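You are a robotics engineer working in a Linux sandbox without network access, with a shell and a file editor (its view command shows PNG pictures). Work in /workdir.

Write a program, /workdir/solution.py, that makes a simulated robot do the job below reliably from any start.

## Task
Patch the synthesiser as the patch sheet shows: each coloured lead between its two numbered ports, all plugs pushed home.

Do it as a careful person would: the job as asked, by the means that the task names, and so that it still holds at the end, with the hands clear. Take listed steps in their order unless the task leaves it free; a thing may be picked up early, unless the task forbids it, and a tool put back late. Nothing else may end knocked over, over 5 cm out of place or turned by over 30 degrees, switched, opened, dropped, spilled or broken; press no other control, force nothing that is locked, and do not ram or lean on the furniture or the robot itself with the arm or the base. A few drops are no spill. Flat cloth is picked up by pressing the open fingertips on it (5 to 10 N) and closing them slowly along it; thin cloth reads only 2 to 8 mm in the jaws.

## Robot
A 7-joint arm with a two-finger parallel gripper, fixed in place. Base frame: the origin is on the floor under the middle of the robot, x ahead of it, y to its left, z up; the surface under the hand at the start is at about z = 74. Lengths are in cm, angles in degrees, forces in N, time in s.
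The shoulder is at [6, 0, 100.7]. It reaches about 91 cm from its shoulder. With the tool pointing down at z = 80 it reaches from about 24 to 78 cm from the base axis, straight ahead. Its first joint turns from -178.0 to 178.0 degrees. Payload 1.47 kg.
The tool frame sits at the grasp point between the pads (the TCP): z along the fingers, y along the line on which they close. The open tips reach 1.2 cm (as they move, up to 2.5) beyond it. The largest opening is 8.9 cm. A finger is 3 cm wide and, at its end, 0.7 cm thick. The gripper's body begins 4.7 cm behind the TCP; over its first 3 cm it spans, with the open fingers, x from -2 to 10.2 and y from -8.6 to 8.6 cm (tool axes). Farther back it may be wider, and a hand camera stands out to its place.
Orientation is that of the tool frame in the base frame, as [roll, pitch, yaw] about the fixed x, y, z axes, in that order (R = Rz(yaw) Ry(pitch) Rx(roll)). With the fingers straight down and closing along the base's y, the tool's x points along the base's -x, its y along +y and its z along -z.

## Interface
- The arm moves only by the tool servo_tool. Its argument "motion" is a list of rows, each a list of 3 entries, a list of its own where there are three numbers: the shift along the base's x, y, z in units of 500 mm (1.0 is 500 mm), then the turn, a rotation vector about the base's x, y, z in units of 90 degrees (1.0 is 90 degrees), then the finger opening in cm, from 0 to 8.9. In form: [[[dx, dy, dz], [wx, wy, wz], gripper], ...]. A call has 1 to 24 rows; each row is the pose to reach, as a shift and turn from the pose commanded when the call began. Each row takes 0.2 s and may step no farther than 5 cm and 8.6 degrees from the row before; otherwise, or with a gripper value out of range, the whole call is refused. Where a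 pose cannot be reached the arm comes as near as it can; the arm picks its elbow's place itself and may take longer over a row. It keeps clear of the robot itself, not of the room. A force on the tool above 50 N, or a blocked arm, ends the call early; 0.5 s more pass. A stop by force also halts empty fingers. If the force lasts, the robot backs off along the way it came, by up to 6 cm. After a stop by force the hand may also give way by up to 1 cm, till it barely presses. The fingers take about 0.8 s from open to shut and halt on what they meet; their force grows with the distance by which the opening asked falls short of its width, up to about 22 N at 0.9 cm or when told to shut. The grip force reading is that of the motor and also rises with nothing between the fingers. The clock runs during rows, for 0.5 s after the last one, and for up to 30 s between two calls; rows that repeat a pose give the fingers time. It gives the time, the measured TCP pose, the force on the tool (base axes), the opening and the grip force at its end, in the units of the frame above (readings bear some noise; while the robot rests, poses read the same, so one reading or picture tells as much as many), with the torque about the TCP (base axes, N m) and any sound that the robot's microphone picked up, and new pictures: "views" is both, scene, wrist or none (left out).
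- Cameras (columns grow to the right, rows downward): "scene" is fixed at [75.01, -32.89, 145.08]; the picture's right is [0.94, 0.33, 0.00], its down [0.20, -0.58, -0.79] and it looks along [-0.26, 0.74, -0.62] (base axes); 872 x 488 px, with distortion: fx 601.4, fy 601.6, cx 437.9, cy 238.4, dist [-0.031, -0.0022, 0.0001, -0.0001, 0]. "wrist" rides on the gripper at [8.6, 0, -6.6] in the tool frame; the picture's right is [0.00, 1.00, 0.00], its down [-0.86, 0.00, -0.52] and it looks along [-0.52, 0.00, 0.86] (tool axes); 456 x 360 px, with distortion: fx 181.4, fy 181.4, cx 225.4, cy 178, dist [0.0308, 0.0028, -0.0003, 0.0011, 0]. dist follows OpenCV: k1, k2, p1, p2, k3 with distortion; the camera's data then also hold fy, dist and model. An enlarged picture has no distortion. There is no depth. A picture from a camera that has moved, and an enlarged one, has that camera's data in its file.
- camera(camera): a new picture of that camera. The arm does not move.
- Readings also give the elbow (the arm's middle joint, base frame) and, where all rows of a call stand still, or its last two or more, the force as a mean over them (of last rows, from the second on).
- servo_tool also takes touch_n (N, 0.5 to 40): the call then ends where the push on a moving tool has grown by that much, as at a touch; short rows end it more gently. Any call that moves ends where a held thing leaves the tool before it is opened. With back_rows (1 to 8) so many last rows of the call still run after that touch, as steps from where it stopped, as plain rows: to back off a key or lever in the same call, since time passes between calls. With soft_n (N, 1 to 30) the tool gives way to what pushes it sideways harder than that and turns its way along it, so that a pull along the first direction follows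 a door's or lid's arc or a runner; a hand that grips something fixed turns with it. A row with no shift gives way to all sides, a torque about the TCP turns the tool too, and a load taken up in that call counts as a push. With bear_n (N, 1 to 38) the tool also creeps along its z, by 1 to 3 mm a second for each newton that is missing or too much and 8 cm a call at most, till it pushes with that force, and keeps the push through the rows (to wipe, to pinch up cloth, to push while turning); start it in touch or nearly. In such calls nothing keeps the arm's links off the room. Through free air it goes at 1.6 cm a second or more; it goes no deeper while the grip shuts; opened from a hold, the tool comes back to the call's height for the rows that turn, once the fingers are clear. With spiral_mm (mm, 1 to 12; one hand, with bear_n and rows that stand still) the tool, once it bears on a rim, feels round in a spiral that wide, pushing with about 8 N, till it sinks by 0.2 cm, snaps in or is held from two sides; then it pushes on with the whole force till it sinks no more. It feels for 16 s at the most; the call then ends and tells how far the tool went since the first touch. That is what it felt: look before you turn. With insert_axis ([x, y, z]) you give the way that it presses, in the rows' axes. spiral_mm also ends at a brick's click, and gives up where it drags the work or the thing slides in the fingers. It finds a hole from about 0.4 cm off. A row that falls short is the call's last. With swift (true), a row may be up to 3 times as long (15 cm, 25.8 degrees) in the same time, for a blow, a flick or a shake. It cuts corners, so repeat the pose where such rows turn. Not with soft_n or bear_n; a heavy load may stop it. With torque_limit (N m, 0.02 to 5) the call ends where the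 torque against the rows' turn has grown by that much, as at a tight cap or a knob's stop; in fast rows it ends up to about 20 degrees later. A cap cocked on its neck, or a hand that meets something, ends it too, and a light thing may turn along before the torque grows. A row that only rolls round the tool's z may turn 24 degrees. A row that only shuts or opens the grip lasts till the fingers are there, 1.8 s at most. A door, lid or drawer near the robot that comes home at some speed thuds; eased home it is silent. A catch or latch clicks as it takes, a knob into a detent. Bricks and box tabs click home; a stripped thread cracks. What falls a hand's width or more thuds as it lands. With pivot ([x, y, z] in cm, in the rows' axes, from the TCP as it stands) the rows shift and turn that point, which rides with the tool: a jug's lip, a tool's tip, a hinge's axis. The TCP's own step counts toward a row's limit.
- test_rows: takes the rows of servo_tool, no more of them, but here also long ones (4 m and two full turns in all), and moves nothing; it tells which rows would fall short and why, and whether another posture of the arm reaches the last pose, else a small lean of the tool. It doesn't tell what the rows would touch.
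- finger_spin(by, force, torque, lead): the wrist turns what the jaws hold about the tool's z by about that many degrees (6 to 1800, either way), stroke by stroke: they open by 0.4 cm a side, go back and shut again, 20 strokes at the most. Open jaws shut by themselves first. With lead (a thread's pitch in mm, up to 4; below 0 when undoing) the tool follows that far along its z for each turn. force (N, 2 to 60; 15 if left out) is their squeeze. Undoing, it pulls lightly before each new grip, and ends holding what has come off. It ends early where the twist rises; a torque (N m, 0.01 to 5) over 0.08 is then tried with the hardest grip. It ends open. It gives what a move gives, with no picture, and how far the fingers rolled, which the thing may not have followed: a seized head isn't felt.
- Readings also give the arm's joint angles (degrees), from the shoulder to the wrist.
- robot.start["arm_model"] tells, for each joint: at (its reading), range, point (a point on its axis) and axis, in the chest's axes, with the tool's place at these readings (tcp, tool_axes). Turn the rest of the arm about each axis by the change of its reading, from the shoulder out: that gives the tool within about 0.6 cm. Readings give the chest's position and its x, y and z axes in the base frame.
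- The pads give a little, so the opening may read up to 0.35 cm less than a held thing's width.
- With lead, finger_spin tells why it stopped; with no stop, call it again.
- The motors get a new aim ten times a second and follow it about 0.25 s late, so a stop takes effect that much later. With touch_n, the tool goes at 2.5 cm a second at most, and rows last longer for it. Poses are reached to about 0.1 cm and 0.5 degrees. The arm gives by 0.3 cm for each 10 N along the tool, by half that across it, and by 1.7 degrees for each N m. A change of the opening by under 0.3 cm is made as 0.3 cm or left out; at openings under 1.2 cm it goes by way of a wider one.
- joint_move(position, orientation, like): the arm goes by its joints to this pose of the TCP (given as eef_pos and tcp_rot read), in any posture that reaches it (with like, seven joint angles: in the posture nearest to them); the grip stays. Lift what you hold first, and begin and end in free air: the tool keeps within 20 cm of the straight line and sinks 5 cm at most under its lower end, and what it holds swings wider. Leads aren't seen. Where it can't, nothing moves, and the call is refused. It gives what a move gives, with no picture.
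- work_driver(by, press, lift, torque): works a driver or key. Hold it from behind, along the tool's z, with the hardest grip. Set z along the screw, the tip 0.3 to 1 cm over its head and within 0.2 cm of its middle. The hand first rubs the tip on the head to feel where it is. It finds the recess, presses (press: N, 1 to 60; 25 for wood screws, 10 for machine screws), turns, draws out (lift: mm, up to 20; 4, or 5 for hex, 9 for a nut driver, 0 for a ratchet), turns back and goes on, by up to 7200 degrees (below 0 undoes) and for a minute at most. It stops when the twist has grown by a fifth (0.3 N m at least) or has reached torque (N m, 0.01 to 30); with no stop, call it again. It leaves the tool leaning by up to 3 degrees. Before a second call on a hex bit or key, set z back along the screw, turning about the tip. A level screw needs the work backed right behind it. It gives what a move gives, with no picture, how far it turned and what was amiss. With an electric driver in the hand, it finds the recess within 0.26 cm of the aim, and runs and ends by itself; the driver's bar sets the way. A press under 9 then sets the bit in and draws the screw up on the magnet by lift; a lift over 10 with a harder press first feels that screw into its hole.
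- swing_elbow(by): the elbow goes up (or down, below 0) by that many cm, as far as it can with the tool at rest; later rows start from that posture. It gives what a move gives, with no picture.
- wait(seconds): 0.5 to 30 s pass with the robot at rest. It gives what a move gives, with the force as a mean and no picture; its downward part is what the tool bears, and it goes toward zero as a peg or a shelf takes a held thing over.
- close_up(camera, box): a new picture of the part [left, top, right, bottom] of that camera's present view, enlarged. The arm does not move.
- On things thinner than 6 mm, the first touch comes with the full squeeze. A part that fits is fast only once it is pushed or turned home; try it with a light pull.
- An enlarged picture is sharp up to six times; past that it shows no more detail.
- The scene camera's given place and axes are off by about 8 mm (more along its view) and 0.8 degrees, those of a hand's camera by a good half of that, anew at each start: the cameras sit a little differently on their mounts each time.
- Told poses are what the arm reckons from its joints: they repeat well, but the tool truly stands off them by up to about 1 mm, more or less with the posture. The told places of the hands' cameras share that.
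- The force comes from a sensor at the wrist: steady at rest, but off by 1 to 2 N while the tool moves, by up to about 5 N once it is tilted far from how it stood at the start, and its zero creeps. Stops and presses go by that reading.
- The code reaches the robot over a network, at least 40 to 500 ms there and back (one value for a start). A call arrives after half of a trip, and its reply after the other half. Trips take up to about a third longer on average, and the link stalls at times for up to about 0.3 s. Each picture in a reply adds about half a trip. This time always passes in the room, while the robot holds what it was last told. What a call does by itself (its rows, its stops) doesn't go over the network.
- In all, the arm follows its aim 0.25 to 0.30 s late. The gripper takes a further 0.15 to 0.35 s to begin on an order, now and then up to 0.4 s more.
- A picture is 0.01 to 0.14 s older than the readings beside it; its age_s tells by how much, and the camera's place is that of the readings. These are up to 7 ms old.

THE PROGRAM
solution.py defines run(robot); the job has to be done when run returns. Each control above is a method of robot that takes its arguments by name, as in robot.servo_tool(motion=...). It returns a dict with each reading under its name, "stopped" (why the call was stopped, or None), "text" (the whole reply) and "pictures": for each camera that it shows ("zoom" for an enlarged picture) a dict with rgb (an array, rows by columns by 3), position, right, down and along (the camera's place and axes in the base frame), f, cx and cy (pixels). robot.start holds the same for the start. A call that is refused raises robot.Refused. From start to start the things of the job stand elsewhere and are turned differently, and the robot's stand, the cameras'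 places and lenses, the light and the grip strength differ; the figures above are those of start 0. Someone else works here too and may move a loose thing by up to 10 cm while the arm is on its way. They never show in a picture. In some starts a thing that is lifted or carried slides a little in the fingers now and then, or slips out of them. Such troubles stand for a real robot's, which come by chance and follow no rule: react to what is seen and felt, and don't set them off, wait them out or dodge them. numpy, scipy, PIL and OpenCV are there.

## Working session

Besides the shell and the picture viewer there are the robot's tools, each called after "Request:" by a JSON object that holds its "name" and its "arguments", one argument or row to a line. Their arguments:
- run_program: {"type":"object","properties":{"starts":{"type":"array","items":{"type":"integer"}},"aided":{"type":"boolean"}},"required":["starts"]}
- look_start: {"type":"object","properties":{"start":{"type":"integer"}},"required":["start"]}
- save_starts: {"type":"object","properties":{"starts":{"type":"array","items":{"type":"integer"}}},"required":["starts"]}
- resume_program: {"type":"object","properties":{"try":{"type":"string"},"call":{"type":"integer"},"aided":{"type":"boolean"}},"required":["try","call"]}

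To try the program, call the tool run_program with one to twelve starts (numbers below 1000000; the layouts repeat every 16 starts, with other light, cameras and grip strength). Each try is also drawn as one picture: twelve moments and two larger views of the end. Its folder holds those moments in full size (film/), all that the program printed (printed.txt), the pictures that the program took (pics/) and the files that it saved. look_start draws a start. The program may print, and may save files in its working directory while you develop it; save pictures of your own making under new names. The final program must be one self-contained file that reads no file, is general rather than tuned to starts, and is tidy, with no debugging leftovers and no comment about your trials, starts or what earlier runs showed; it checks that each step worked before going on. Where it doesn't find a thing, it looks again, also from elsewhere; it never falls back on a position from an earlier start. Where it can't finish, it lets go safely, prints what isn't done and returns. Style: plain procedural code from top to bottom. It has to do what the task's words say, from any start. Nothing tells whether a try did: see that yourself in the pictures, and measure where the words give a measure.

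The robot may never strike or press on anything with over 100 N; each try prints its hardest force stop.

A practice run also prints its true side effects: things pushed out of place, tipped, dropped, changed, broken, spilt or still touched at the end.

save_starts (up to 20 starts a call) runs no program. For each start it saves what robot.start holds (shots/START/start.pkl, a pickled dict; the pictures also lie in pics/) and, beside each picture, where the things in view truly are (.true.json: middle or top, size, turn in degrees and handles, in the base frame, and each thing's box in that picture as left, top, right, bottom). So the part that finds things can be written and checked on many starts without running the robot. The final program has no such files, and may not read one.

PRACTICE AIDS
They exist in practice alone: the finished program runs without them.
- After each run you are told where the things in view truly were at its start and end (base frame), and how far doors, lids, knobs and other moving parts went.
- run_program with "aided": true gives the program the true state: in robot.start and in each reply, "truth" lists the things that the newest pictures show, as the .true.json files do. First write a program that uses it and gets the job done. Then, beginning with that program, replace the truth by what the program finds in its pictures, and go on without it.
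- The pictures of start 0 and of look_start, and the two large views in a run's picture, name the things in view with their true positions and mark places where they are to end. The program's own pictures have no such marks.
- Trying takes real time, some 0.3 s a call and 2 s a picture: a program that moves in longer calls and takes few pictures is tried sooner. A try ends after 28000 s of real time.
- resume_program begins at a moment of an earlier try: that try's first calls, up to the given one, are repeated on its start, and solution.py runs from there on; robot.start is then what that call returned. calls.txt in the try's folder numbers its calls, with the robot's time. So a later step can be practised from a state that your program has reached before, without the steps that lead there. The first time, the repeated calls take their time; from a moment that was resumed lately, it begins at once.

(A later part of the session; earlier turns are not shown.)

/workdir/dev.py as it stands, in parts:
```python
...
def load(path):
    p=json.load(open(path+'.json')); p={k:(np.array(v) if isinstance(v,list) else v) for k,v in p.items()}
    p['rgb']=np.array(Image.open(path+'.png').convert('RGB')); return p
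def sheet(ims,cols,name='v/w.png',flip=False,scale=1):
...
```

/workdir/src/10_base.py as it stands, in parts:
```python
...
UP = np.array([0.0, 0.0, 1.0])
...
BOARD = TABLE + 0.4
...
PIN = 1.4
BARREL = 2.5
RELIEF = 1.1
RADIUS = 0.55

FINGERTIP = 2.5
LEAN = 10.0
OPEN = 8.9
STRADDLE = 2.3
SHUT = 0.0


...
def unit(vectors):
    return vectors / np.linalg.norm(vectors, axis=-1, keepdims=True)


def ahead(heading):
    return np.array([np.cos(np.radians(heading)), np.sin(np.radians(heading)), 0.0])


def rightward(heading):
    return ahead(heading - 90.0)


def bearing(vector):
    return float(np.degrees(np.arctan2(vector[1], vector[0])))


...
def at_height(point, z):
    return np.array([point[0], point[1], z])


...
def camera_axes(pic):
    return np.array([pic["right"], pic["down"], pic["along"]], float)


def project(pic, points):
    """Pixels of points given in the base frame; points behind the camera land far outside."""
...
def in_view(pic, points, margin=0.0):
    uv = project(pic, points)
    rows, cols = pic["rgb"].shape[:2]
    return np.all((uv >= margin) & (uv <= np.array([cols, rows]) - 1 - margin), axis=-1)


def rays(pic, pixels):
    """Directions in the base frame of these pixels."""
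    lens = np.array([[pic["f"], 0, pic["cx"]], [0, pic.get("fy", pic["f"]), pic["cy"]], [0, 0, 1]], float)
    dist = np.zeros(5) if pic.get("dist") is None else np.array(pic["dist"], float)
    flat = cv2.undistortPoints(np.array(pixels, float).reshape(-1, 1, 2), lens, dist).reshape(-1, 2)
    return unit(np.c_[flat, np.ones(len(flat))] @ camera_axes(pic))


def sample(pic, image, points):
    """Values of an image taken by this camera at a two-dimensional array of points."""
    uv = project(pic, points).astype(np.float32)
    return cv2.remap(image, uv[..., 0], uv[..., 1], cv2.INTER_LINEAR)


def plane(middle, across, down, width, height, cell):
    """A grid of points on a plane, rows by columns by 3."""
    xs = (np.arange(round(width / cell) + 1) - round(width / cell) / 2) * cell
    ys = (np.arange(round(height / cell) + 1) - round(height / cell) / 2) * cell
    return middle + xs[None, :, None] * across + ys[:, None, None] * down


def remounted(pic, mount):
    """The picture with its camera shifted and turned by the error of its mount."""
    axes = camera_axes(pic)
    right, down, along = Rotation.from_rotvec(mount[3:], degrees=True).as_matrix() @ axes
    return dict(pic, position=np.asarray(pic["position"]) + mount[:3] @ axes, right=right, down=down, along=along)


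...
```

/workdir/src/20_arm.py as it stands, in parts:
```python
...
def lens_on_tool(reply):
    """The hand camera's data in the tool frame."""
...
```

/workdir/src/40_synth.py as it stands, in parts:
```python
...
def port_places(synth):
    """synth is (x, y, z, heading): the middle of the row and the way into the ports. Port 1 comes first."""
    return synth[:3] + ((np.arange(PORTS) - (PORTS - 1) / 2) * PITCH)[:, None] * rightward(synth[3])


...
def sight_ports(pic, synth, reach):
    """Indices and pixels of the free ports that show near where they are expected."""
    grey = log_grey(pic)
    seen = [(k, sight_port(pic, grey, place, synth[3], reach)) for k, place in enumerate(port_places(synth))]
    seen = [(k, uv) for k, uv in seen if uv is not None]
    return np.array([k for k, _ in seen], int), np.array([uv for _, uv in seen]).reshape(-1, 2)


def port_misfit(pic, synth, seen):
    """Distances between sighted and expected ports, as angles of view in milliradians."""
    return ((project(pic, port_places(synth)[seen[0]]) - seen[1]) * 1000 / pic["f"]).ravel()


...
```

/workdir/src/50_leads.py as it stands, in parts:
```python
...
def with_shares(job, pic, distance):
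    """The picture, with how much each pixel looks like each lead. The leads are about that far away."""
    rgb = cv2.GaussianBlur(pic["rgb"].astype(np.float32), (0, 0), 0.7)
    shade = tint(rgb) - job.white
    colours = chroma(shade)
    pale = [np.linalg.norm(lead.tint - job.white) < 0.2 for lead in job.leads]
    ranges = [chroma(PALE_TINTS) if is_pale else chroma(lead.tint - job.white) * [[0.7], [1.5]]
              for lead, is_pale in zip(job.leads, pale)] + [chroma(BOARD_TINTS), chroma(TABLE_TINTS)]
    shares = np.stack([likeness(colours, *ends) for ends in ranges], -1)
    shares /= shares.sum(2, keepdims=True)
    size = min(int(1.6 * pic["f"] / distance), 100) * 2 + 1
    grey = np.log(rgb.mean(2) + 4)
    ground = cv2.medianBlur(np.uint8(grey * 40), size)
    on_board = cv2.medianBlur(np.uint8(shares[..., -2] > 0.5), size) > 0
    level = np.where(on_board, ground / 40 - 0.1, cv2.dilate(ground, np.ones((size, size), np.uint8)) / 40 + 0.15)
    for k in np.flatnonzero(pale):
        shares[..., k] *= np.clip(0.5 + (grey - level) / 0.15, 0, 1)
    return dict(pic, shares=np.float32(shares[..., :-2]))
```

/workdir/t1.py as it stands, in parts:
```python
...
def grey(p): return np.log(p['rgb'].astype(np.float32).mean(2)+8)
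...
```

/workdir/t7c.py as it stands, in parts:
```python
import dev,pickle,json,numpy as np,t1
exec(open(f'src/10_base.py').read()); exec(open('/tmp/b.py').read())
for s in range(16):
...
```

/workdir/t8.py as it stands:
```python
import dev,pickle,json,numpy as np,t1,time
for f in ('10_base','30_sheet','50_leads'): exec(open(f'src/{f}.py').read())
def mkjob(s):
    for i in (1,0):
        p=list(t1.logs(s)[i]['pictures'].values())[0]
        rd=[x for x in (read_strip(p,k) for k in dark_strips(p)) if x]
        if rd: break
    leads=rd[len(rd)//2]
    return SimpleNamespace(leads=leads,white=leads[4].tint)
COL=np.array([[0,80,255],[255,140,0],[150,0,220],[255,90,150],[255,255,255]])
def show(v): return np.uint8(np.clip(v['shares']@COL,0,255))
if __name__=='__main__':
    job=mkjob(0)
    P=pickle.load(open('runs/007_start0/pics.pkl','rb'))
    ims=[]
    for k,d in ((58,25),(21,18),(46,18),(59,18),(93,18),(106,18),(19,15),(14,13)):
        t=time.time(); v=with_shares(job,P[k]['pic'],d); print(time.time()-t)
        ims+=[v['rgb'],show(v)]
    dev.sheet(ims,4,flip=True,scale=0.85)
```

View /workdir/v/w.png

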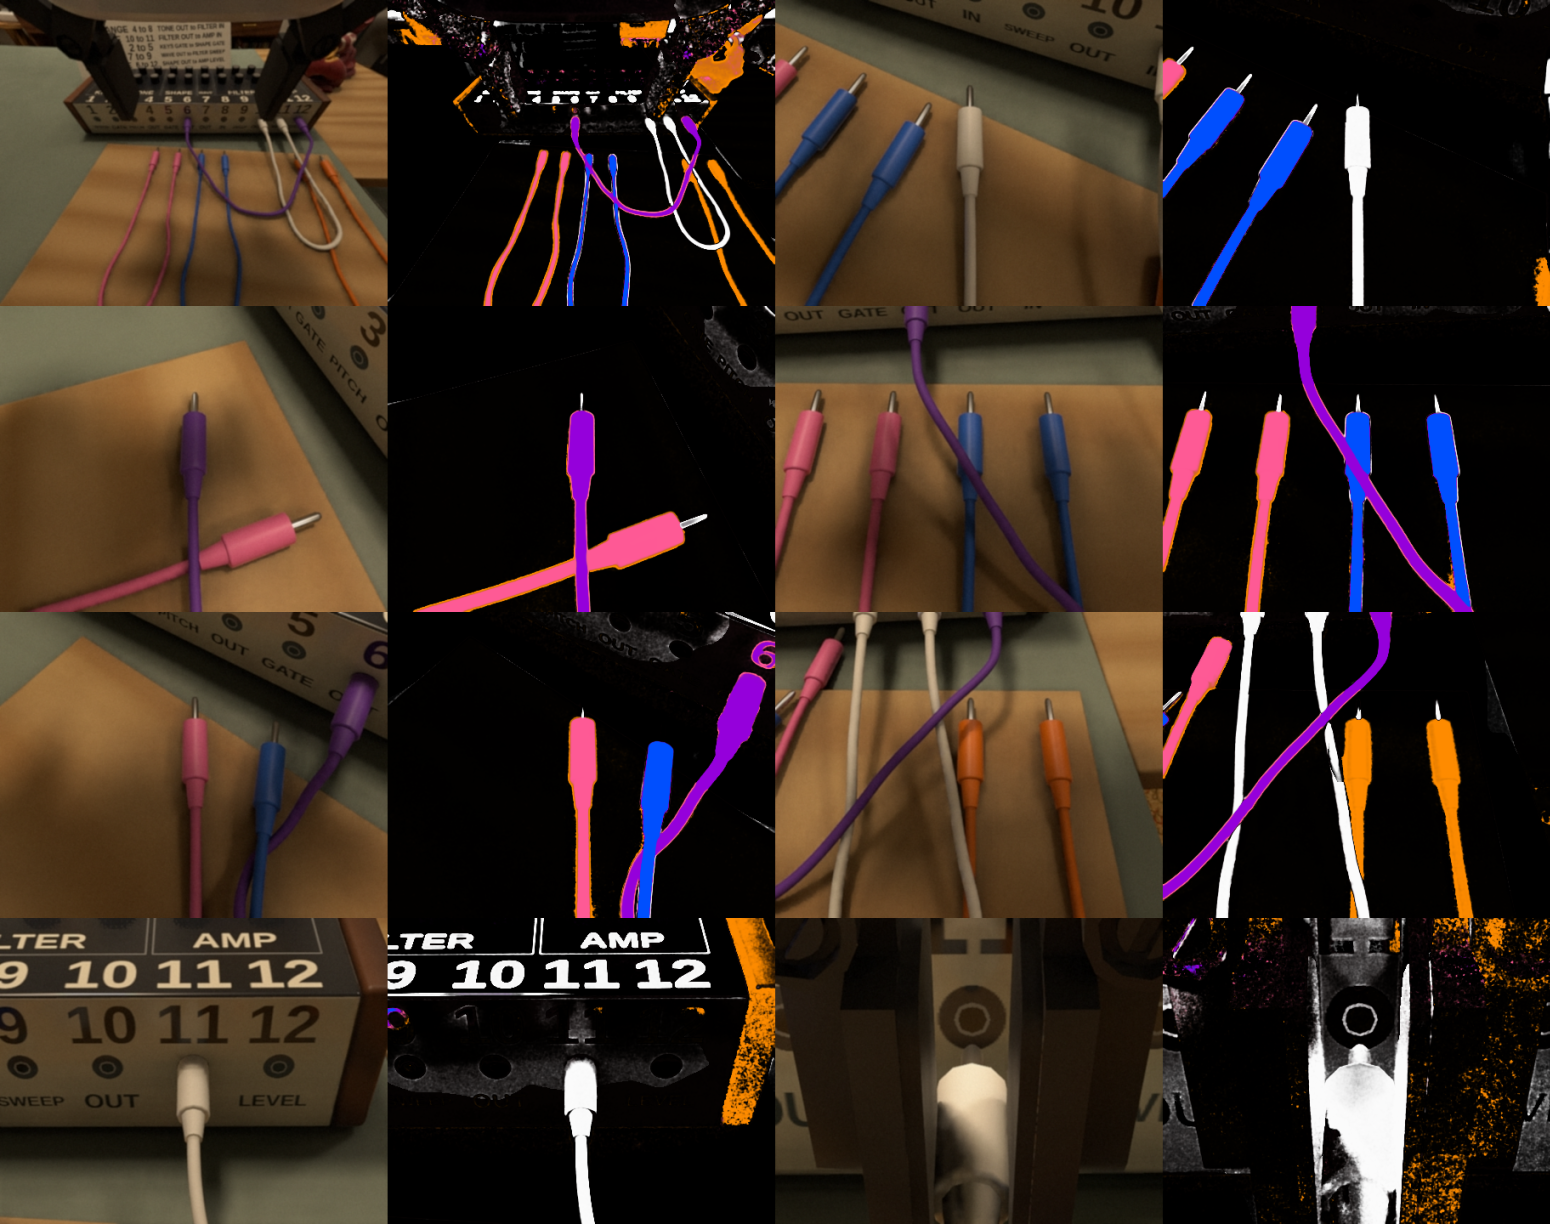

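```bash
cd /workdir; python3 - <<'EOF'
s=open('src/50_leads.py').read()
s=s.replace('''    return dict(pic, shares=np.float32(shares[..., :-2]))
''','''    thin = max(int(0.19 * pic["f"] / distance), 1) // 2 * 2 + 1
    shares = cv2.morphologyEx(np.float32(shares[..., :-2]), cv2.MORPH_OPEN,
                              cv2.getStructuringElement(cv2.MORPH_ELLIPSE, (thin, thin)))
    v, u = np.indices(grey.shape)
    sight = rays(pic, np.stack([u, v], -1)).reshape(*grey.shape, 3) @ np.transpose(pic["hand axes"])
    x, y = sight[..., 0] / sight[..., 2], sight[..., 1] / sight[..., 2]
    shares[(y > 0.7) | ((y > 0.14) & (np.abs(x) > 0.29))] = np.nan
    return dict(pic, shares=shares)


def shares_at(views, points):
    """Each view's shares at a two-dimensional array of points; NaN where the view doesn't show one."""
    found = np.array([np.stack([sample(view, view["shares"][..., k], points)
                                for k in range(view["shares"].shape[2])], -1) for view in views])
    found[~np.array([in_view(view, points) for view in views])] = np.nan
    return found


def plug_axis(plug):
    """plug is (x, y, z, heading, pitch): the middle of the barrel's front end and the way it points."""
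    return np.cos(np.radians(plug[4])) * ahead(plug[3]) + np.sin(np.radians(plug[4])) * UP


def outside_plug(pic, pixels, plug, parts):
    """How many pixels these lie outside the outline of cones along the plug: (behind, radius) at either end."""
    axis, right = plug_axis(plug), rightward(plug[3])
    angle = np.arange(16)[:, None] * np.pi / 8
    ring = np.cos(angle) * right + np.sin(angle) * np.cross(right, axis)
    distances = []
    for part in parts:
        rims = project(pic, np.concatenate([plug[:3] - behind * axis + radius * ring for behind, radius in part]))
        hull = rims[cv2.convexHull(np.float32(rims), returnPoints=False)[:, 0]]
        normals = unit((np.roll(hull, -1, 0) - hull) @ [[0, -1], [1, 0]])
        distances.append((pixels @ normals.T - (hull * normals).sum(1)).max(1))
    return np.min(distances, axis=0)


def fit_plug(views, k, plug):
    """The pose whose outline fits lead k's colour in all views, and how well it fits (0 to 1)."""
    for blur in (0.2, 0.06):
        samples = []
        for view in views:
            scale = view["f"] / ((plug[:3] - view["position"]) @ view["along"])
            step = max(int(scale * 0.07), 1)
            pixels = np.stack(np.indices(view["shares"].shape[:2])[::-1, ::step, ::step], -1).reshape(-1, 2)
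            pixels = pixels[np.abs(pixels - project(view, plug[:3])).max(1) < 6 * scale]
            pixels = pixels[outside_plug(view, pixels, plug, PLUG_PARTS) < (0.3 + 2 * blur) * scale]
            pixels = pixels[outside_plug(view, pixels, plug, UNSURE_PARTS) > 0]
            shares = view["shares"][pixels[:, 1], pixels[:, 0]]
            weight = np.nan_to_num(1 - shares.sum(1) + shares[:, k]).clip(0, 1)
            if weight.sum() * (step / scale) ** 2 > 3.0:
                samples.append((view, scale, pixels, np.nan_to_num(shares[:, k]), weight * step / scale))
        if not samples:
            return plug, 0.0

        def misfit(pose):
            parts = [weight * (np.clip(0.5 - outside_plug(view, pixels, pose, PLUG_PARTS)
                                       / max(3 * blur * scale, 2.0), 0, 1) - own)
                     for view, scale, pixels, own, weight in samples]
            return np.concatenate(parts + [[(pose[2] - BOARD - RADIUS) * 0.2, pose[4] * 0.01]])

        plug = least_squares(misfit, plug, x_scale=[1, 1, 1, 20, 20], max_nfev=25).x
    quality = []
    for view, scale, pixels, own, weight in samples:
        outside = outside_plug(view, pixels, plug, PLUG_PARTS) / scale
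        inner, outer = weight * (outside < -0.08), weight * (outside > 0.1)
        quality.append(own @ inner / (inner.sum() + 1e-6) - own @ outer / (outer.sum() + 1e-6))
    return plug, float(np.mean(quality))


def find_plugs(views, k, middle, heading, width, depth):
    """The loose plugs of lead k in an oblong patch of the table, the clearest first."""
    offsets = plane(np.zeros(3), rightward(heading), -ahead(heading), 7.2, 7.2, 0.2)
    headings = heading + np.arange(0.0, 360.0, 12.0)
    templates = []
    for h in headings:
        behind, aside = 1.25 - offsets @ ahead(h), np.abs(offsets @ rightward(h))
        zones = [(1.0, 0.2, 2.3, 0.0, 0.42), (0.3, 2.7, 4.6, 0.0, 0.18), (-0.4, 0.0, 3.0, 1.0, 1.5),
                 (-0.4, -2.0, -1.0, 0.0, 0.6), (-0.3, 3.4, 4.6, 0.55, 1.0)]
        masks = [(behind >= a) & (behind <= b) & (aside >= c) & (aside <= d) for _, a, b, c, d in zones]
        templates.append(np.float32(sum(zone[0] * mask / mask.sum() for zone, mask in zip(zones, masks))))
    grid = plane(at_height(middle, BOARD + RADIUS), rightward(heading), -ahead(heading), width, depth, 0.2)
    rises = [0.0] if len(views) == 1 else [-0.4, 0.0, 0.6, 1.3, 2.0, 2.7]
    scores = []
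    for rise in rises:
        shares = shares_at(views, grid + rise * UP)
        own = np.nansum(0.7 * shares[..., k] + 0.3 * shares.sum(3), 0) / np.isfinite(shares[..., k]).sum(0).clip(1)
        scores.append([cv2.filter2D(np.float32(own), -1, template) - 0.03 * abs(rise) for template in templates])
    scores, plugs = np.array(scores), []
    for _ in range(4):
        r, h, j, i = np.unravel_index(scores.argmax(), scores.shape)
        if scores[r, h, j, i] < 0.6:
            break
        guess = np.r_[grid[j, i] + rises[r] * UP + 1.25 * ahead(headings[h]), headings[h], 0.0]
        plug, quality = fit_plug(views, k, guess)
        LOG.append((scores[r, h, j, i], quality, guess, plug))  #DEV
        scores[:, :, np.linalg.norm(grid - grid[j, i], axis=2) < 1.2] = 0
        if quality > 0.55 and all(np.linalg.norm(grasp_point(plug) - grasp_point(p)) > 1.0 for _, p in plugs):
            plugs.append((quality, plug))
    return [plug for _, plug in sorted(plugs, key=lambda found: -found[0])]


def grasp_point(plug):
    return plug[:3] - GRASP_BEHIND * plug_axis(plug)


''')
open('src/50_leads.py','w').write(s)
s=open('src/10_base.py').read()
s=s.replace("RADIUS = 0.55\n","""RADIUS = 0.55
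CABLE = 0.175
PLUG_PARTS = [[(0.0, RADIUS), (BARREL, RADIUS)], [(BARREL, 0.42), (BARREL + RELIEF, 0.27)],
              [(BARREL + RELIEF, CABLE), (BARREL + RELIEF + 0.8, CABLE)]]
UNSURE_PARTS = [[(-PIN, 0.2), (-0.1, 0.2)], [(BARREL + RELIEF + 0.9, 0.5), (BARREL + RELIEF + 1.6, 0.8)]]
GRASP_BEHIND = 1.9
LOG = []  #DEV
""")
open('src/10_base.py','w').write(s)
EOF
cat > t10.py <<'EOF'
from t8 import *
np.set_printoptions(suppress=True,linewidth=200,precision=2)
st=pickle.load(open('shots/0/start.pkl','rb')); exec(open('src/20_arm.py').read()); lens=lens_on_tool(st)
def view(job,pic,rot,mount,d):
    R=Rotation.from_euler('xyz',rot,degrees=True)
    p=remounted(pic,mount); p['hand axes']=R.apply(camera_axes(lens))
    return with_shares(job,p,d)
IDX=dict(blue=0,orange=1,purple=2,pink=3,white=4)
def truths(tr,colour):
    out={tuple(np.round(t['centre'])):t for t in tr if t['name']==colour+' synth plug' and t['centre'][2]<77.2}
    return list(out.values())
def cmp(p,T):
    if not T: return 'no truth'
    c=p[:3]-1.1*plug_axis(p); t=min(T,key=lambda t:np.linalg.norm(c-t['centre'])); d=c-t['centre']
    return np.array([d@ahead(p[3]),d@rightward(p[3]),d[2],(p[3]-t['yaw'])%180-90,p[4],t['tilt']])
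if __name__=='__main__':
    job=mkjob(0); P=pickle.load(open('runs/007_start0/pics.pkl','rb'))
    for k in (9,20,33,45,58,69,80,92,105,117):
        V=[view(job,P[j]['pic'],P[j]['rot'],P[j]['mount'],d) for j,d in ((k,25),(k+1,19),(k+2,16))]
        col=P[k]['tag']['colour']; S=P[k+1]['synth']; T=truths(P[k]['truth'],col)
        t=time.time(); LOG.clear(); a=find_plugs(V[:1],IDX[col],S[:3]-17*ahead(S[3]),S[3],64,32); t1_=time.time()-t
        print(k,col,len(T),'%.1fs'%t1_,[np.round(l[:2],2).tolist() for l in LOG])
        for p in a: print('     1 view',cmp(p,T))
        for p in a:
            t=time.time(); LOG.clear(); b=find_plugs(V,IDX[col],p[:3]-1.5*plug_axis(p),S[3],10,10)
            print('     3 views','%.1fs'%(time.time()-t),[np.round(l[:2],2).tolist() for l in LOG],*[cmp(q,T) for q in b])
EOF
python3 t10.py
```

```text
9 white 2 0.3s [[1.21, 0.98], [1.21, 0.97], [1.03, 0.97], [0.97, 0.96]]
     1 view [ 0.14  0.13 -0.19 -1.39 -2.46 90.  ]
     1 view [ 0.26  0.26 -0.31 -2.26 -2.55 90.  ]
     3 views 1.9s [[1.24, 0.97], [1.19, 0.96], [1.06, 0.95], [0.99, 0.89]] [-0.03  0.    0.11  0.18 -0.9  90.  ] [-0.    0.01  0.09 -0.08 -1.11 90.  ]
     3 views 1.9s [[1.24, 0.97], [1.19, 0.96], [1.07, 0.95], [0.98, 0.89]] [-0.03  0.    0.11  0.18 -0.9  90.  ] [-0.    0.01  0.09 -0.08 -1.11 90.  ]
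20 white 1 0.5s [[1.2, 0.96], [1.09, 0.95], [0.82, 0.9], [0.78, 0.52]]
     1 view [ 0.53  0.67 -0.85 -2.61  0.51 90.  ]
     3 views 2.0s [[1.22, 0.96], [1.07, 0.95], [0.89, 0.96], [0.82, 0.85]] [-0.14  0.01  0.1  -0.41  1.63 90.  ]
33 purple 2 0.3s [[1.26, 0.95], [1.19, 0.95], [0.97, 0.95], [0.95, 0.91]]
     1 view [ 0.06 -0.1  -0.18  2.1  -0.73 90.  ]
     1 view [ 0.02 -0.03 -0.22  1.56  0.07 90.  ]
     3 views 1.6s [[1.24, 0.98], [1.21, 0.98], [1.08, 0.97], [0.99, 0.92]] [ 0.06  0.07 -0.18  0.12 -1.43 90.  ] [ 0.03  0.03 -0.06  0.48 -0.93 90.  ]
     3 views 1.8s [[1.25, 0.98], [1.22, 0.98], [1.07, 0.98], [1.06, 0.97]] [ 0.04  0.07 -0.16  0.08 -0.61 90.  ] [ 0.03  0.03 -0.06  0.47 -0.93 90.  ]
45 purple 1 0.4s [[1.24, 0.65], [1.21, 0.95], [1.02, 0.67], [1.0, 0.95]]
     1 view [-0.06 -0.02 -0.12 -1.56 -4.2  85.  ]
     1 view [ 0.54 -0.1  -0.28 -2.94  6.16 85.  ]
     1 view [ -9.63 -29.75  -0.87 -76.96 -14.41  85.  ]
     1 view [-12.19 -30.23  -1.34 -78.16   1.79  85.  ]
     3 views 2.2s [[1.2, 0.98], [1.06, 0.97], [0.92, 0.98], [0.72, 0.94]] [-0.11 -0.14  0.03 -1.1  -6.95 85.  ]
     3 views 2.2s [[1.2, 0.98], [1.07, 0.97], [0.91, 0.98], [0.72, 0.94]] [-0.11 -0.14  0.03 -1.1  -6.95 85.  ]
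     3 views 0.5s [[1.12, 0.77], [1.03, 0.75], [0.96, 0.83], [0.93, 0.68]] [  7.28  32.29  -0.94 -65.9   17.28  85.  ]
     3 views 0.5s [[1.12, 0.76], [1.06, 0.66], [0.98, 0.73], [0.96, 0.84]] [  7.29  32.29  -0.93 -65.91  17.27  85.  ]
58 blue 2 0.3s [[1.15, 0.99], [1.02, 0.94], [0.96, 0.93], [0.86, 0.99]]
     1 view [ 0.01  0.06 -0.22 -0.84 -2.43 90.  ]
     1 view [ 0.07  0.09 -0.26  0.82 -2.6  90.  ]
     3 views 2.1s [[1.23, 0.99], [1.11, 0.99], [0.98, 0.96], [0.94, 0.99]] [-0.03  0.02 -0.13 -0.41 -0.82 90.  ] [ 0.06  0.06 -0.2   0.21  0.04 90.  ]
     3 views 2.0s [[1.23, 0.99], [1.07, 0.99], [1.02, 0.99], [0.99, 0.96]] [-0.03  0.02 -0.13 -0.42 -0.84 90.  ] [ 0.07  0.06 -0.2   0.21 -0.1  90.  ]
69 blue 2 0.3s [[1.27, 0.99], [1.02, 0.97], [1.0, 0.97], [0.99, 0.94]]
     1 view [-0.01  0.1  -0.25  0.06 -2.5  90.  ]
     1 view [-0.01  0.09  0.14 -0.88 11.13 93.  ]
     3 views 0.7s [[1.28, 0.99], [1.21, 0.99], [1.06, 0.99], [0.95, 0.99]] [-0.1   0.14 -0.07 -1.05  0.27 90.  ]
     3 views 1.9s [[1.2, 0.96], [1.12, 0.96], [1.12, 0.96], [0.91, 0.94]] [-0.1   0.05  0.11 -0.38 11.29 93.  ]
80 pink 2 0.3s [[1.26, 0.98], [1.1, 0.89], [1.03, 0.98], [0.98, 0.89]]
     1 view [-0.26  0.09 -0.02 -1.7   4.04 90.  ]
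     1 view [-0.41  0.13  0.32 -0.15  5.97 90.  ]
     3 views 2.0s [[1.26, 0.99], [1.18, 0.96], [1.12, 0.98], [1.11, 0.99]] [-0.1   0.02 -0.09 -0.95  2.28 90.  ] [-0.08  0.05  0.06 -0.41  6.88 90.  ]
     3 views 2.0s [[1.27, 0.99], [1.16, 0.96], [1.1, 0.99], [1.1, 0.96]] [-0.11  0.02 -0.08 -0.99  2.45 90.  ] [-0.06  0.05  0.04 -0.4   6.71 90.  ]
92 pink 2 0.4s [[1.22, 0.97], [1.09, 0.84], [1.07, 0.83], [1.06, 0.97]]
     1 view [-0.19  0.06  0.12 -0.94  4.31 90.  ]
     1 view [ 1.99  0.28  1.49  1.   -3.   85.  ]
     3 views 1.8s [[1.24, 0.99], [1.09, 0.98], [1.02, 0.98], [0.79, 0.89]] [-0.19  0.03  0.07 -0.41  1.16 90.  ]
     3 views 0.3s [[1.27, 0.9], [1.22, 0.9], [1.17, 0.9], [1.1, 0.91]] [-1.74 -0.36  1.73  1.54  0.88 85.  ]
105 orange 2 0.4s [[1.26, 0.95], [1.12, 0.93], [0.93, 0.63], [0.9, 0.95]]
     1 view [-1.02 -0.91  0.9   1.15  2.2  90.  ]
     1 view [-0.41 -0.1  -0.05 -1.32 -1.58 90.  ]
     3 views 2.2s [[1.24, 0.95], [1.14, 0.93], [1.1, 0.84], [0.94, 0.84]] [-0.21  0.04 -0.03  0.7   2.63 90.  ] [-0.17  0.03 -0.11  0.    3.43 90.  ]
     3 views 1.9s [[1.24, 0.95], [1.08, 0.84], [1.03, 0.95], [0.96, 0.86]] [-0.24  0.03 -0.02  0.84  2.95 90.  ] [-0.12  0.03 -0.17  0.02  2.47 90.  ]
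117 orange 2 0.4s [[1.25, 0.95], [1.19, 0.95], [1.07, 0.93], [0.98, 0.85]]
     1 view [-1.03 -0.91  0.87  0.91  1.81 90.  ]
     1 view [ 0.57  0.56 -0.52  0.96  1.61 90.  ]
     1 view [ 1.67  0.57  0.5   0.6  -0.91 90.  ]
     3 views 2.3s [[1.24, 0.95], [1.17, 0.95], [1.13, 0.93], [1.02, 0.95]] [-0.21  0.06  0.14 -0.4   0.67 90.  ] [-0.19  0.05 -0.06  0.77  2.73 90.  ]
     3 views 1.7s [[1.24, 0.94], [1.16, 0.95], [1.13, 0.95], [0.96, 0.86]] [-0.18  0.06  0.13 -0.48  0.07 90.  ] [-0.23  0.04 -0.05  1.    3.23 90.  ]
     3 views 1.9s [[1.25, 0.95], [1.14, 0.95], [1.07, 0.95], [1.02, 0.94]] [-0.17  0.06  0.12 -0.54  0.03 90.  ] [-0.21  0.04 -0.05  0.87  2.93 90.  ]<string>:45: RuntimeWarning: invalid value encountered in divide
```

```bash
cd /workdir
cat > t11.py <<'EOF'
from t10 import *
exec(open('src/40_synth.py').read())
def refit(pics, synth, reaches=(0.9, 0.4)):
    x = synth.copy()
    for reach in reaches:
        seen = [sight_ports(pic, x, reach) for pic in pics]
        def misfit(v):
            return np.concatenate([port_misfit(pic, v, s) for pic, s in zip(pics, seen)] + [(v - synth) * [1.0, 1.0, 8.0, 0.5]])
        f=least_squares(misfit, x, loss="soft_l1", f_scale=1.5); x=f.x
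    return x,[len(s[0]) for s in seen],np.median(np.abs(f.fun))
def rim_shift(pic, plug, reach=0.9):
    axis, right = plug_axis(plug), rightward(plug[3])
    angle = np.radians(np.r_[-55:-19:4, 23:56:4])[:, None]
    arc = plug[:3] + (RADIUS - 0.02) * (np.sin(angle) * right + np.cos(angle) * np.cross(right, axis))
    shifts = np.arange(-reach, reach + 0.01, 0.02)
    logs = np.log(cv2.GaussianBlur(pic["rgb"].astype(np.float32), (0, 0), 1.0) + 8)
    inside, outside = (sample(pic, logs, arc + (shifts[:, None, None] + d) * axis) for d in (-0.07, 0.07))
    step = np.linalg.norm(np.median(inside - outside, axis=1), axis=1)
    return shifts, step
P=pickle.load(open('runs/007_start0/pics.pkl','rb'))
S0=P[9]['synth']; F=ahead(S0[3]); Rr=rightward(S0[3])
def rel(x,n): 
    d=port_places(x)[n-1]-port_places(S0)[n-1]; return np.array([d@F,d@Rr,d[2],x[3]-S0[3]])
for k in (13,24,37,49,62,73,84,96,109):
    pics=[remounted(P[j]['pic'],P[j]['mount']) for j in (k,k+1)]; n=P[k]['tag']['port']
    x,c,m=refit(pics,P[k]['synth']); 
    o=k-4; y,c2,m2=refit([remounted(P[o]['pic'],P[o]['mount'])],P[k]['synth'])
    print(k,n,rel(x,n),c,round(m,2),' overview',rel(y,n),c2,round(m2,2))
for k in (12,14,23,25,36,38,48,50,61,72,83,95,97,108):
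    e=P[k]; R=Rotation.from_euler('xyz',e['rot'],degrees=True); nose=np.array(e['pos'])+R.apply(e['tag']['N'])
    sh,st_=rim_shift(remounted(e['pic'],e['mount']),np.r_[nose,bearing(R.apply([-1,0,0])),0])
    j=st_.argmax(); far=np.abs(sh-sh[j])>0.2
    print(k,e['tag']['colour'],e['tag']['N'],'shift %.2f step %.2f next %.2f'%(sh[j],st_[j],st_[far].max()))
print('seated')
for k in (17,18,19,30,31,32,42,43,44,55,56,57,102,103,104):
    e=P[k]; S=e['synth']; nose=port_places(S)[e['tag']['port']-1]
    sh,st_=rim_shift(remounted(e['pic'],e['mount']),np.r_[nose,S[3],0])
    j=st_.argmax(); far=np.abs(sh-sh[j])>0.2
    print(k,e['tag']['colour'],'shift %.2f step %.2f next %.2f at %.2f'%(sh[j],st_[j],st_[far].max(),sh[far][st_[far].argmax()]))
EOF
python3 t11.py
```

```text
13 11 [ 0.11 -0.01  0.01  0.23] [4, 0] 0.09  overview [-0.05  0.   -0.   -0.05] [9] 0.23
24 10 [0.03 0.01 0.04 0.11] [5, 0] 0.05  overview [-0.02  0.   -0.   -0.01] [8] 0.15
37 12 [ 0.11 -0.01  0.    0.19] [3, 0] 0.12  overview [-0.02  0.03 -0.01  0.  ] [8] 0.22
49 6 [0.02 0.03 0.05 0.08] [6, 0] 0.19  overview [-0.03  0.05  0.02  0.03] [7] 0.07
62 2 [ 0.03 -0.11  0.01 -0.19] [6, 0] 0.42  overview [-0.02  0.02  0.01 -0.08] [7] 0.2
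73 5 [-0.02 -0.09  0.03 -0.27] [7, 0] 0.19  overview [-0.06 -0.1   0.01 -0.33] [7] 0.18
84 9 [ 0.2  -0.23 -0.05  0.37] [5, 0] 0.95  overview [-0.13 -0.1   0.02 -0.31] [7] 0.13
96 7 [ 0.21 -0.28 -0.08 -0.07] [6, 0] 1.23  overview [-0.08 -0.1   0.01 -0.33] [6] 0.09
109 4 [ 0.03 -0.13  0.   -0.26] [6, 0] 0.2  overview [-0.03 -0.07  0.01 -0.36] [6] 0.13
12 white [-1.89  0.01  2.79] shift 0.20 step 0.62 next 0.21
14 white [-1.89  0.01  2.79] shift 0.16 step 1.58 next 0.20
23 white [-1.91  0.03  2.66] shift -0.14 step 0.54 next 0.34
25 white [-1.91  0.03  2.66] shift -0.06 step 1.77 next 0.21
36 purple [-1.9  -0.01  2.67] shift -0.04 step 0.48 next 0.22
38 purple [-1.9  -0.01  2.67] shift 0.00 step 0.61 next 0.31
48 purple [-1.9   0.    2.67] shift -0.08 step 0.23 next 0.13
50 purple [-1.9   0.    2.67] shift -0.10 step 0.74 next 0.20
61 blue [-1.82 -0.01  2.74] shift 0.12 step 0.13 next 0.13
72 blue [-1.98 -0.05  2.14] shift 0.90 step 0.08 next 0.06
83 pink [-1.73  0.02  3.14] shift 0.32 step 0.21 next 0.15
95 pink [-1.9   0.05  2.67] shift -0.16 step 0.64 next 0.31
97 pink [-1.9   0.05  2.67] shift -0.12 step 1.33 next 0.17
108 orange [-1.67  0.12  3.39] shift 0.04 step 0.10 next 0.06
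seated
17 white shift -0.18 step 0.99 next 0.44 at -0.38
18 white shift -0.30 step 0.53 next 0.33 at -0.50
19 white shift -0.34 step 0.47 next 0.29 at -0.54
30 white shift -0.30 step 0.98 next 0.45 at 0.20
31 white shift -0.38 step 0.55 next 0.31 at -0.58
32 white shift -0.32 step 0.47 next 0.31 at -0.52
42 purple shift -0.14 step 0.52 next 0.40 at -0.34
43 purple shift 0.24 step 0.73 next 0.37 at -0.30
44 purple shift 0.24 step 0.58 next 0.36 at -0.32
55 purple shift -0.30 step 0.54 next 0.32 at -0.50
56 purple shift 0.16 step 0.60 next 0.40 at -0.30
57 purple shift 0.08 step 0.48 next 0.38 at -0.36
102 pink shift -0.30 step 0.83 next 0.51 at 0.12
103 pink shift 0.22 step 0.59 next 0.55 at -0.34
104 pink shift 0.22 step 0.42 next 0.40 at -0.48
```

```bash
cd /workdir; grep -c "port fix" runs/007_start0/out.txt; cat > t12.py <<'EOF'
from t10 import *
exec(open('src/40_synth.py').read())
job=mkjob(0)
P=pickle.load(open('runs/007_start0/pics.pkl','rb'))
ims=[]
def overlay(v,plug,im):
    px=np.stack(np.indices(im.shape[:2])[::-1],-1).reshape(-1,2)
    d=outside_plug(v,px,plug,PLUG_PARTS).reshape(im.shape[:2]); im=im.copy(); im[np.abs(d-1.5)<0.5]=(0,255,0); return im
for k in (18,19,43,44,56,57,103,104):
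    e=P[k]; S=e['synth']; nose=port_places(S)[e['tag']['port']-1]
    v=view(job,e['pic'],e['rot'],e['mount'],15)
    u=project(v,nose-1.6*ahead(S[3])).astype(int)
    for im in (np.uint8(np.clip(v['rgb']*1.5,0,255)),overlay(v,np.r_[nose,S[3],0],np.uint8(np.nan_to_num(v['shares'])@COL.clip(0,254)))):
        ims.append(cv2.resize(im[max(u[1]-90,0):u[1]+90,u[0]-60:u[0]+60],None,fx=2,fy=2,interpolation=cv2.INTER_CUBIC))
dev.sheet(ims,6,flip=True)
EOF
python3 t12.py
```

```text
0
```

View /workdir/v/w.png

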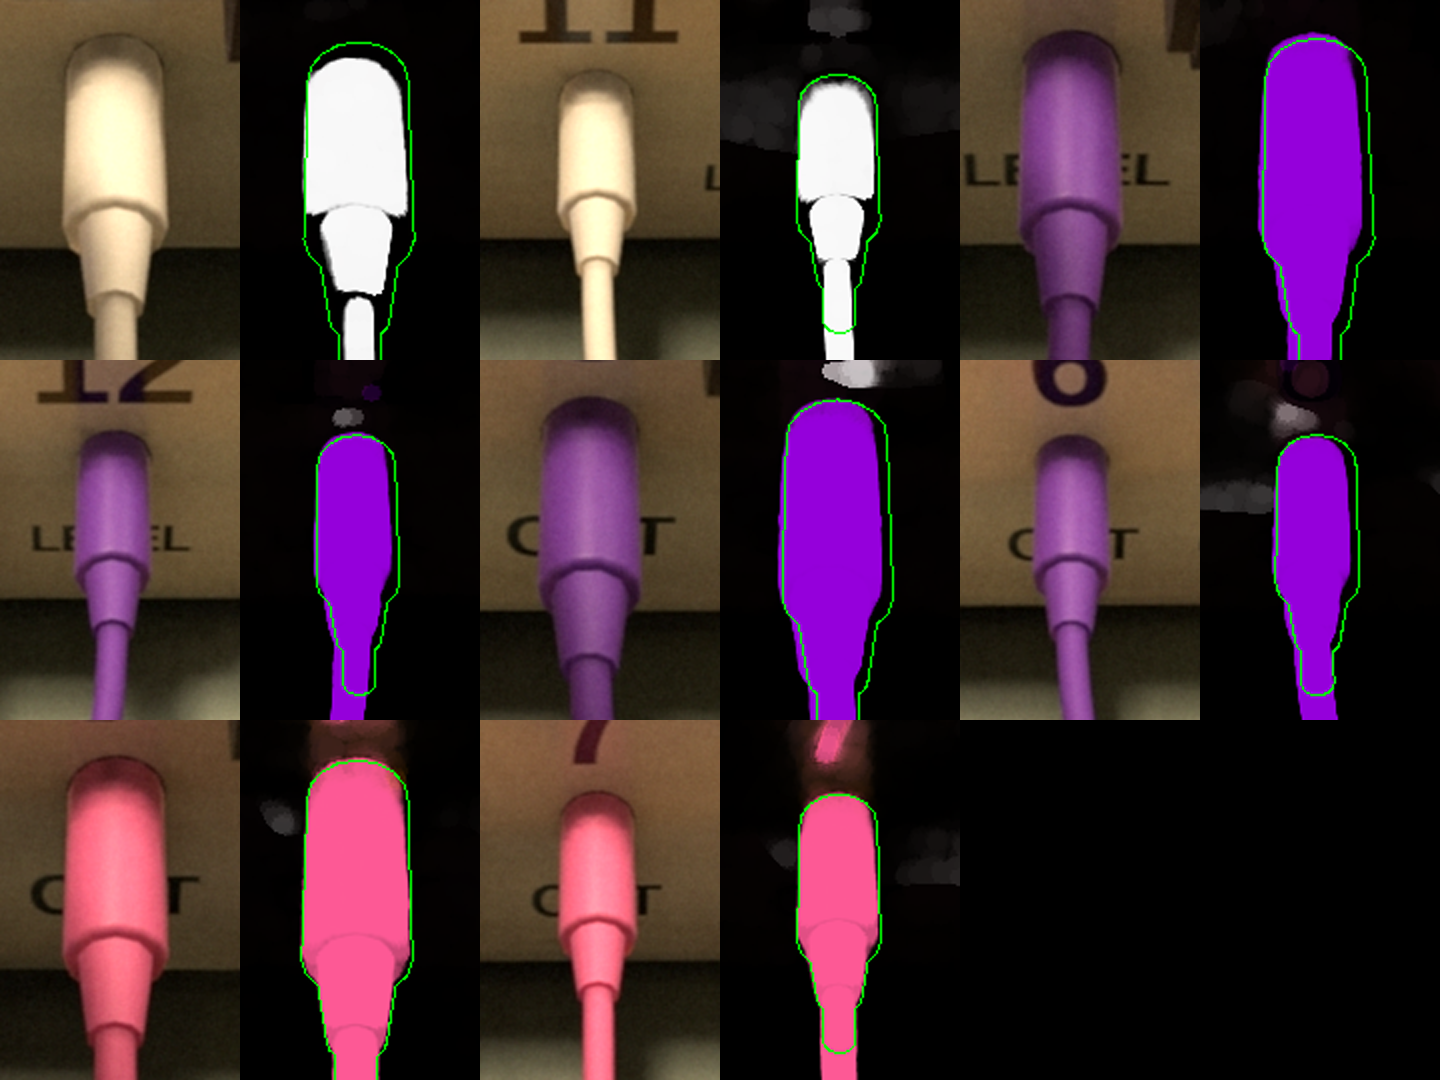

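```bash
cd /workdir; ls runs/006_start0 runs/006_start0/pics | head -80; cat > t13.py <<'EOF'
from t10 import *
exec(open('src/40_synth.py').read())
def rim_steps(pic, plug, shifts):
    axis, right = plug_axis(plug), rightward(plug[3])
    angle = np.radians(np.r_[-55:-19:4, 23:56:4])[:, None]
    arc = plug[:3] + (RADIUS - 0.02) * (np.sin(angle) * right + np.cos(angle) * np.cross(right, axis))
    logs = np.log(cv2.GaussianBlur(pic["rgb"].astype(np.float32), (0, 0), 0.8) + 8)
    front, back = (sample(pic, logs, arc + (shifts[:, None, None] + d) * axis) for d in (0.06, -0.06))
    return np.median(front - back, axis=1)
P=pickle.load(open('runs/007_start0/pics.pkl','rb'))
for k in (17,18,19,30,31,32,42,43,44,55,56,57,102,103,104):
    e=P[k]; S=e['synth']; nose=port_places(S)[e['tag']['port']-1]; pic=remounted(e['pic'],e['mount'])
    out=[]
    for c,w in ((0,0.5),(-2.75,0.75)):
        sh=c+np.arange(-w,w,0.02); s=rim_steps(pic,np.r_[nose,S[3],0],sh).mean(1); j=s.argmax(); far=np.abs(sh-sh[j])>0.2
        out+=[sh[j],s[j],s[far].max()]
    print(k,e['tag']['colour'],np.array(out),'gap %.2f'%(out[0]-out[3]-2.5))
EOF
python3 t13.py
```

```text
runs/006_start0:
calls.txt
film
film.png
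log.pkl
out.txt
pics
printed.txt
solution.py

runs/006_start0/pics:
000_scene.json
000_scene.png
000_wrist.json
000_wrist.png
003_wrist.json
003_wrist.png
007_wrist.json
007_wrist.png
008_zoom.json
008_zoom.png
010_zoom.json
010_zoom.png
011_scene.json
011_scene.png
011_wrist.json
011_wrist.png
013_zoom.json
013_zoom.png
045_wrist.json
045_wrist.png
048_wrist.json
048_wrist.png
049_zoom.json
049_zoom.png
067_scene.json
067_scene.png
067_wrist.json
067_wrist.png
068_zoom.json
068_zoom.png
071_scene.json
071_scene.png
071_wrist.json
071_wrist.png
17 white [ 0.34  0.14  0.02 -2.4   0.36  0.08] gap 0.24
18 white [ 0.32  0.13 -0.04 -2.42  0.35  0.1 ] gap 0.24
19 white [ 0.28  0.13  0.04 -2.44  0.37  0.19] gap 0.22
30 white [ 0.3   0.11  0.03 -2.44  0.32  0.08] gap 0.24
31 white [ 0.28  0.12  0.04 -2.48  0.43  0.14] gap 0.26
32 white [ 0.26  0.11  0.04 -2.5   0.36  0.24] gap 0.26
42 purple [ 0.36  0.18 -0.02 -2.44  0.29  0.05] gap 0.30
43 purple [ 0.22  0.4   0.04 -2.42  0.26  0.06] gap 0.14
44 purple [ 0.24  0.3   0.09 -2.42  0.28  0.13] gap 0.16
55 purple [ 0.2   0.06  0.03 -2.42  0.19  0.04] gap 0.12
56 purple [ 0.16  0.29  0.07 -2.46  0.35  0.08] gap 0.12
57 purple [ 0.08  0.24  0.06 -2.44  0.29  0.21] gap 0.02
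102 pink [ 0.26  0.25  0.01 -2.56  0.31  0.07] gap 0.32
103 pink [ 0.22  0.33  0.03 -2.56  0.46  0.1 ] gap 0.28
104 pink [ 0.22  0.23  0.04 -2.54  0.42  0.22] gap 0.26
```

```bash
cd /workdir; cat >> t13.py <<'EOF'
print()
def edge(pic, line, axis, reach):
    shifts=np.arange(-reach,reach+0.01,0.02)
    logs = np.log(cv2.GaussianBlur(pic["rgb"].astype(np.float32), (0, 0), 0.8) + 8)
    front, back = (sample(pic, logs, line + (shifts[:, None, None] + d) * axis) for d in (0.06, -0.06))
    s=np.median(front - back, axis=1).mean(1); j=s.argmax()
    return shifts[j],s[j]
for k in (18,19,31,32,43,44,56,57,103,104,126,127):
    e=P[k]; S=e['synth']; nose=port_places(S)[e['tag']['port']-1]; pic=remounted(e['pic'],e['mount'])
    t=np.r_[-2.0:-0.75:0.1,0.8:2.05:0.1][:,None]
    print(k,np.array(edge(pic,nose-3.1*UP+t*rightward(S[3]),ahead(S[3]),0.8)),np.array(edge(pic,nose+2.9*UP+t*rightward(S[3]),ahead(S[3]),0.8)))
EOF
python3 t13.py | tail -13
```

```text
18 [0.18 0.97] [0.38 0.06]
19 [0.16 0.95] [0.38 0.55]
31 [0.12 0.97] [0.4  0.06]
32 [0.12 0.94] [0.32 0.62]
43 [0.18 0.97] [0.38 0.07]
44 [0.16 0.93] [0.4  0.49]
56 [0.1  1.06] [0.32 0.08]
57 [0.06 0.97] [0.28 0.86]
103 [0.12 0.8 ] [0.34 0.08]
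104 [0.12 0.83] [0.34 0.81]
126 [0.58 0.01] [-0.44  0.05]
127 [0.46 0.04] [0.62 0.07]
```

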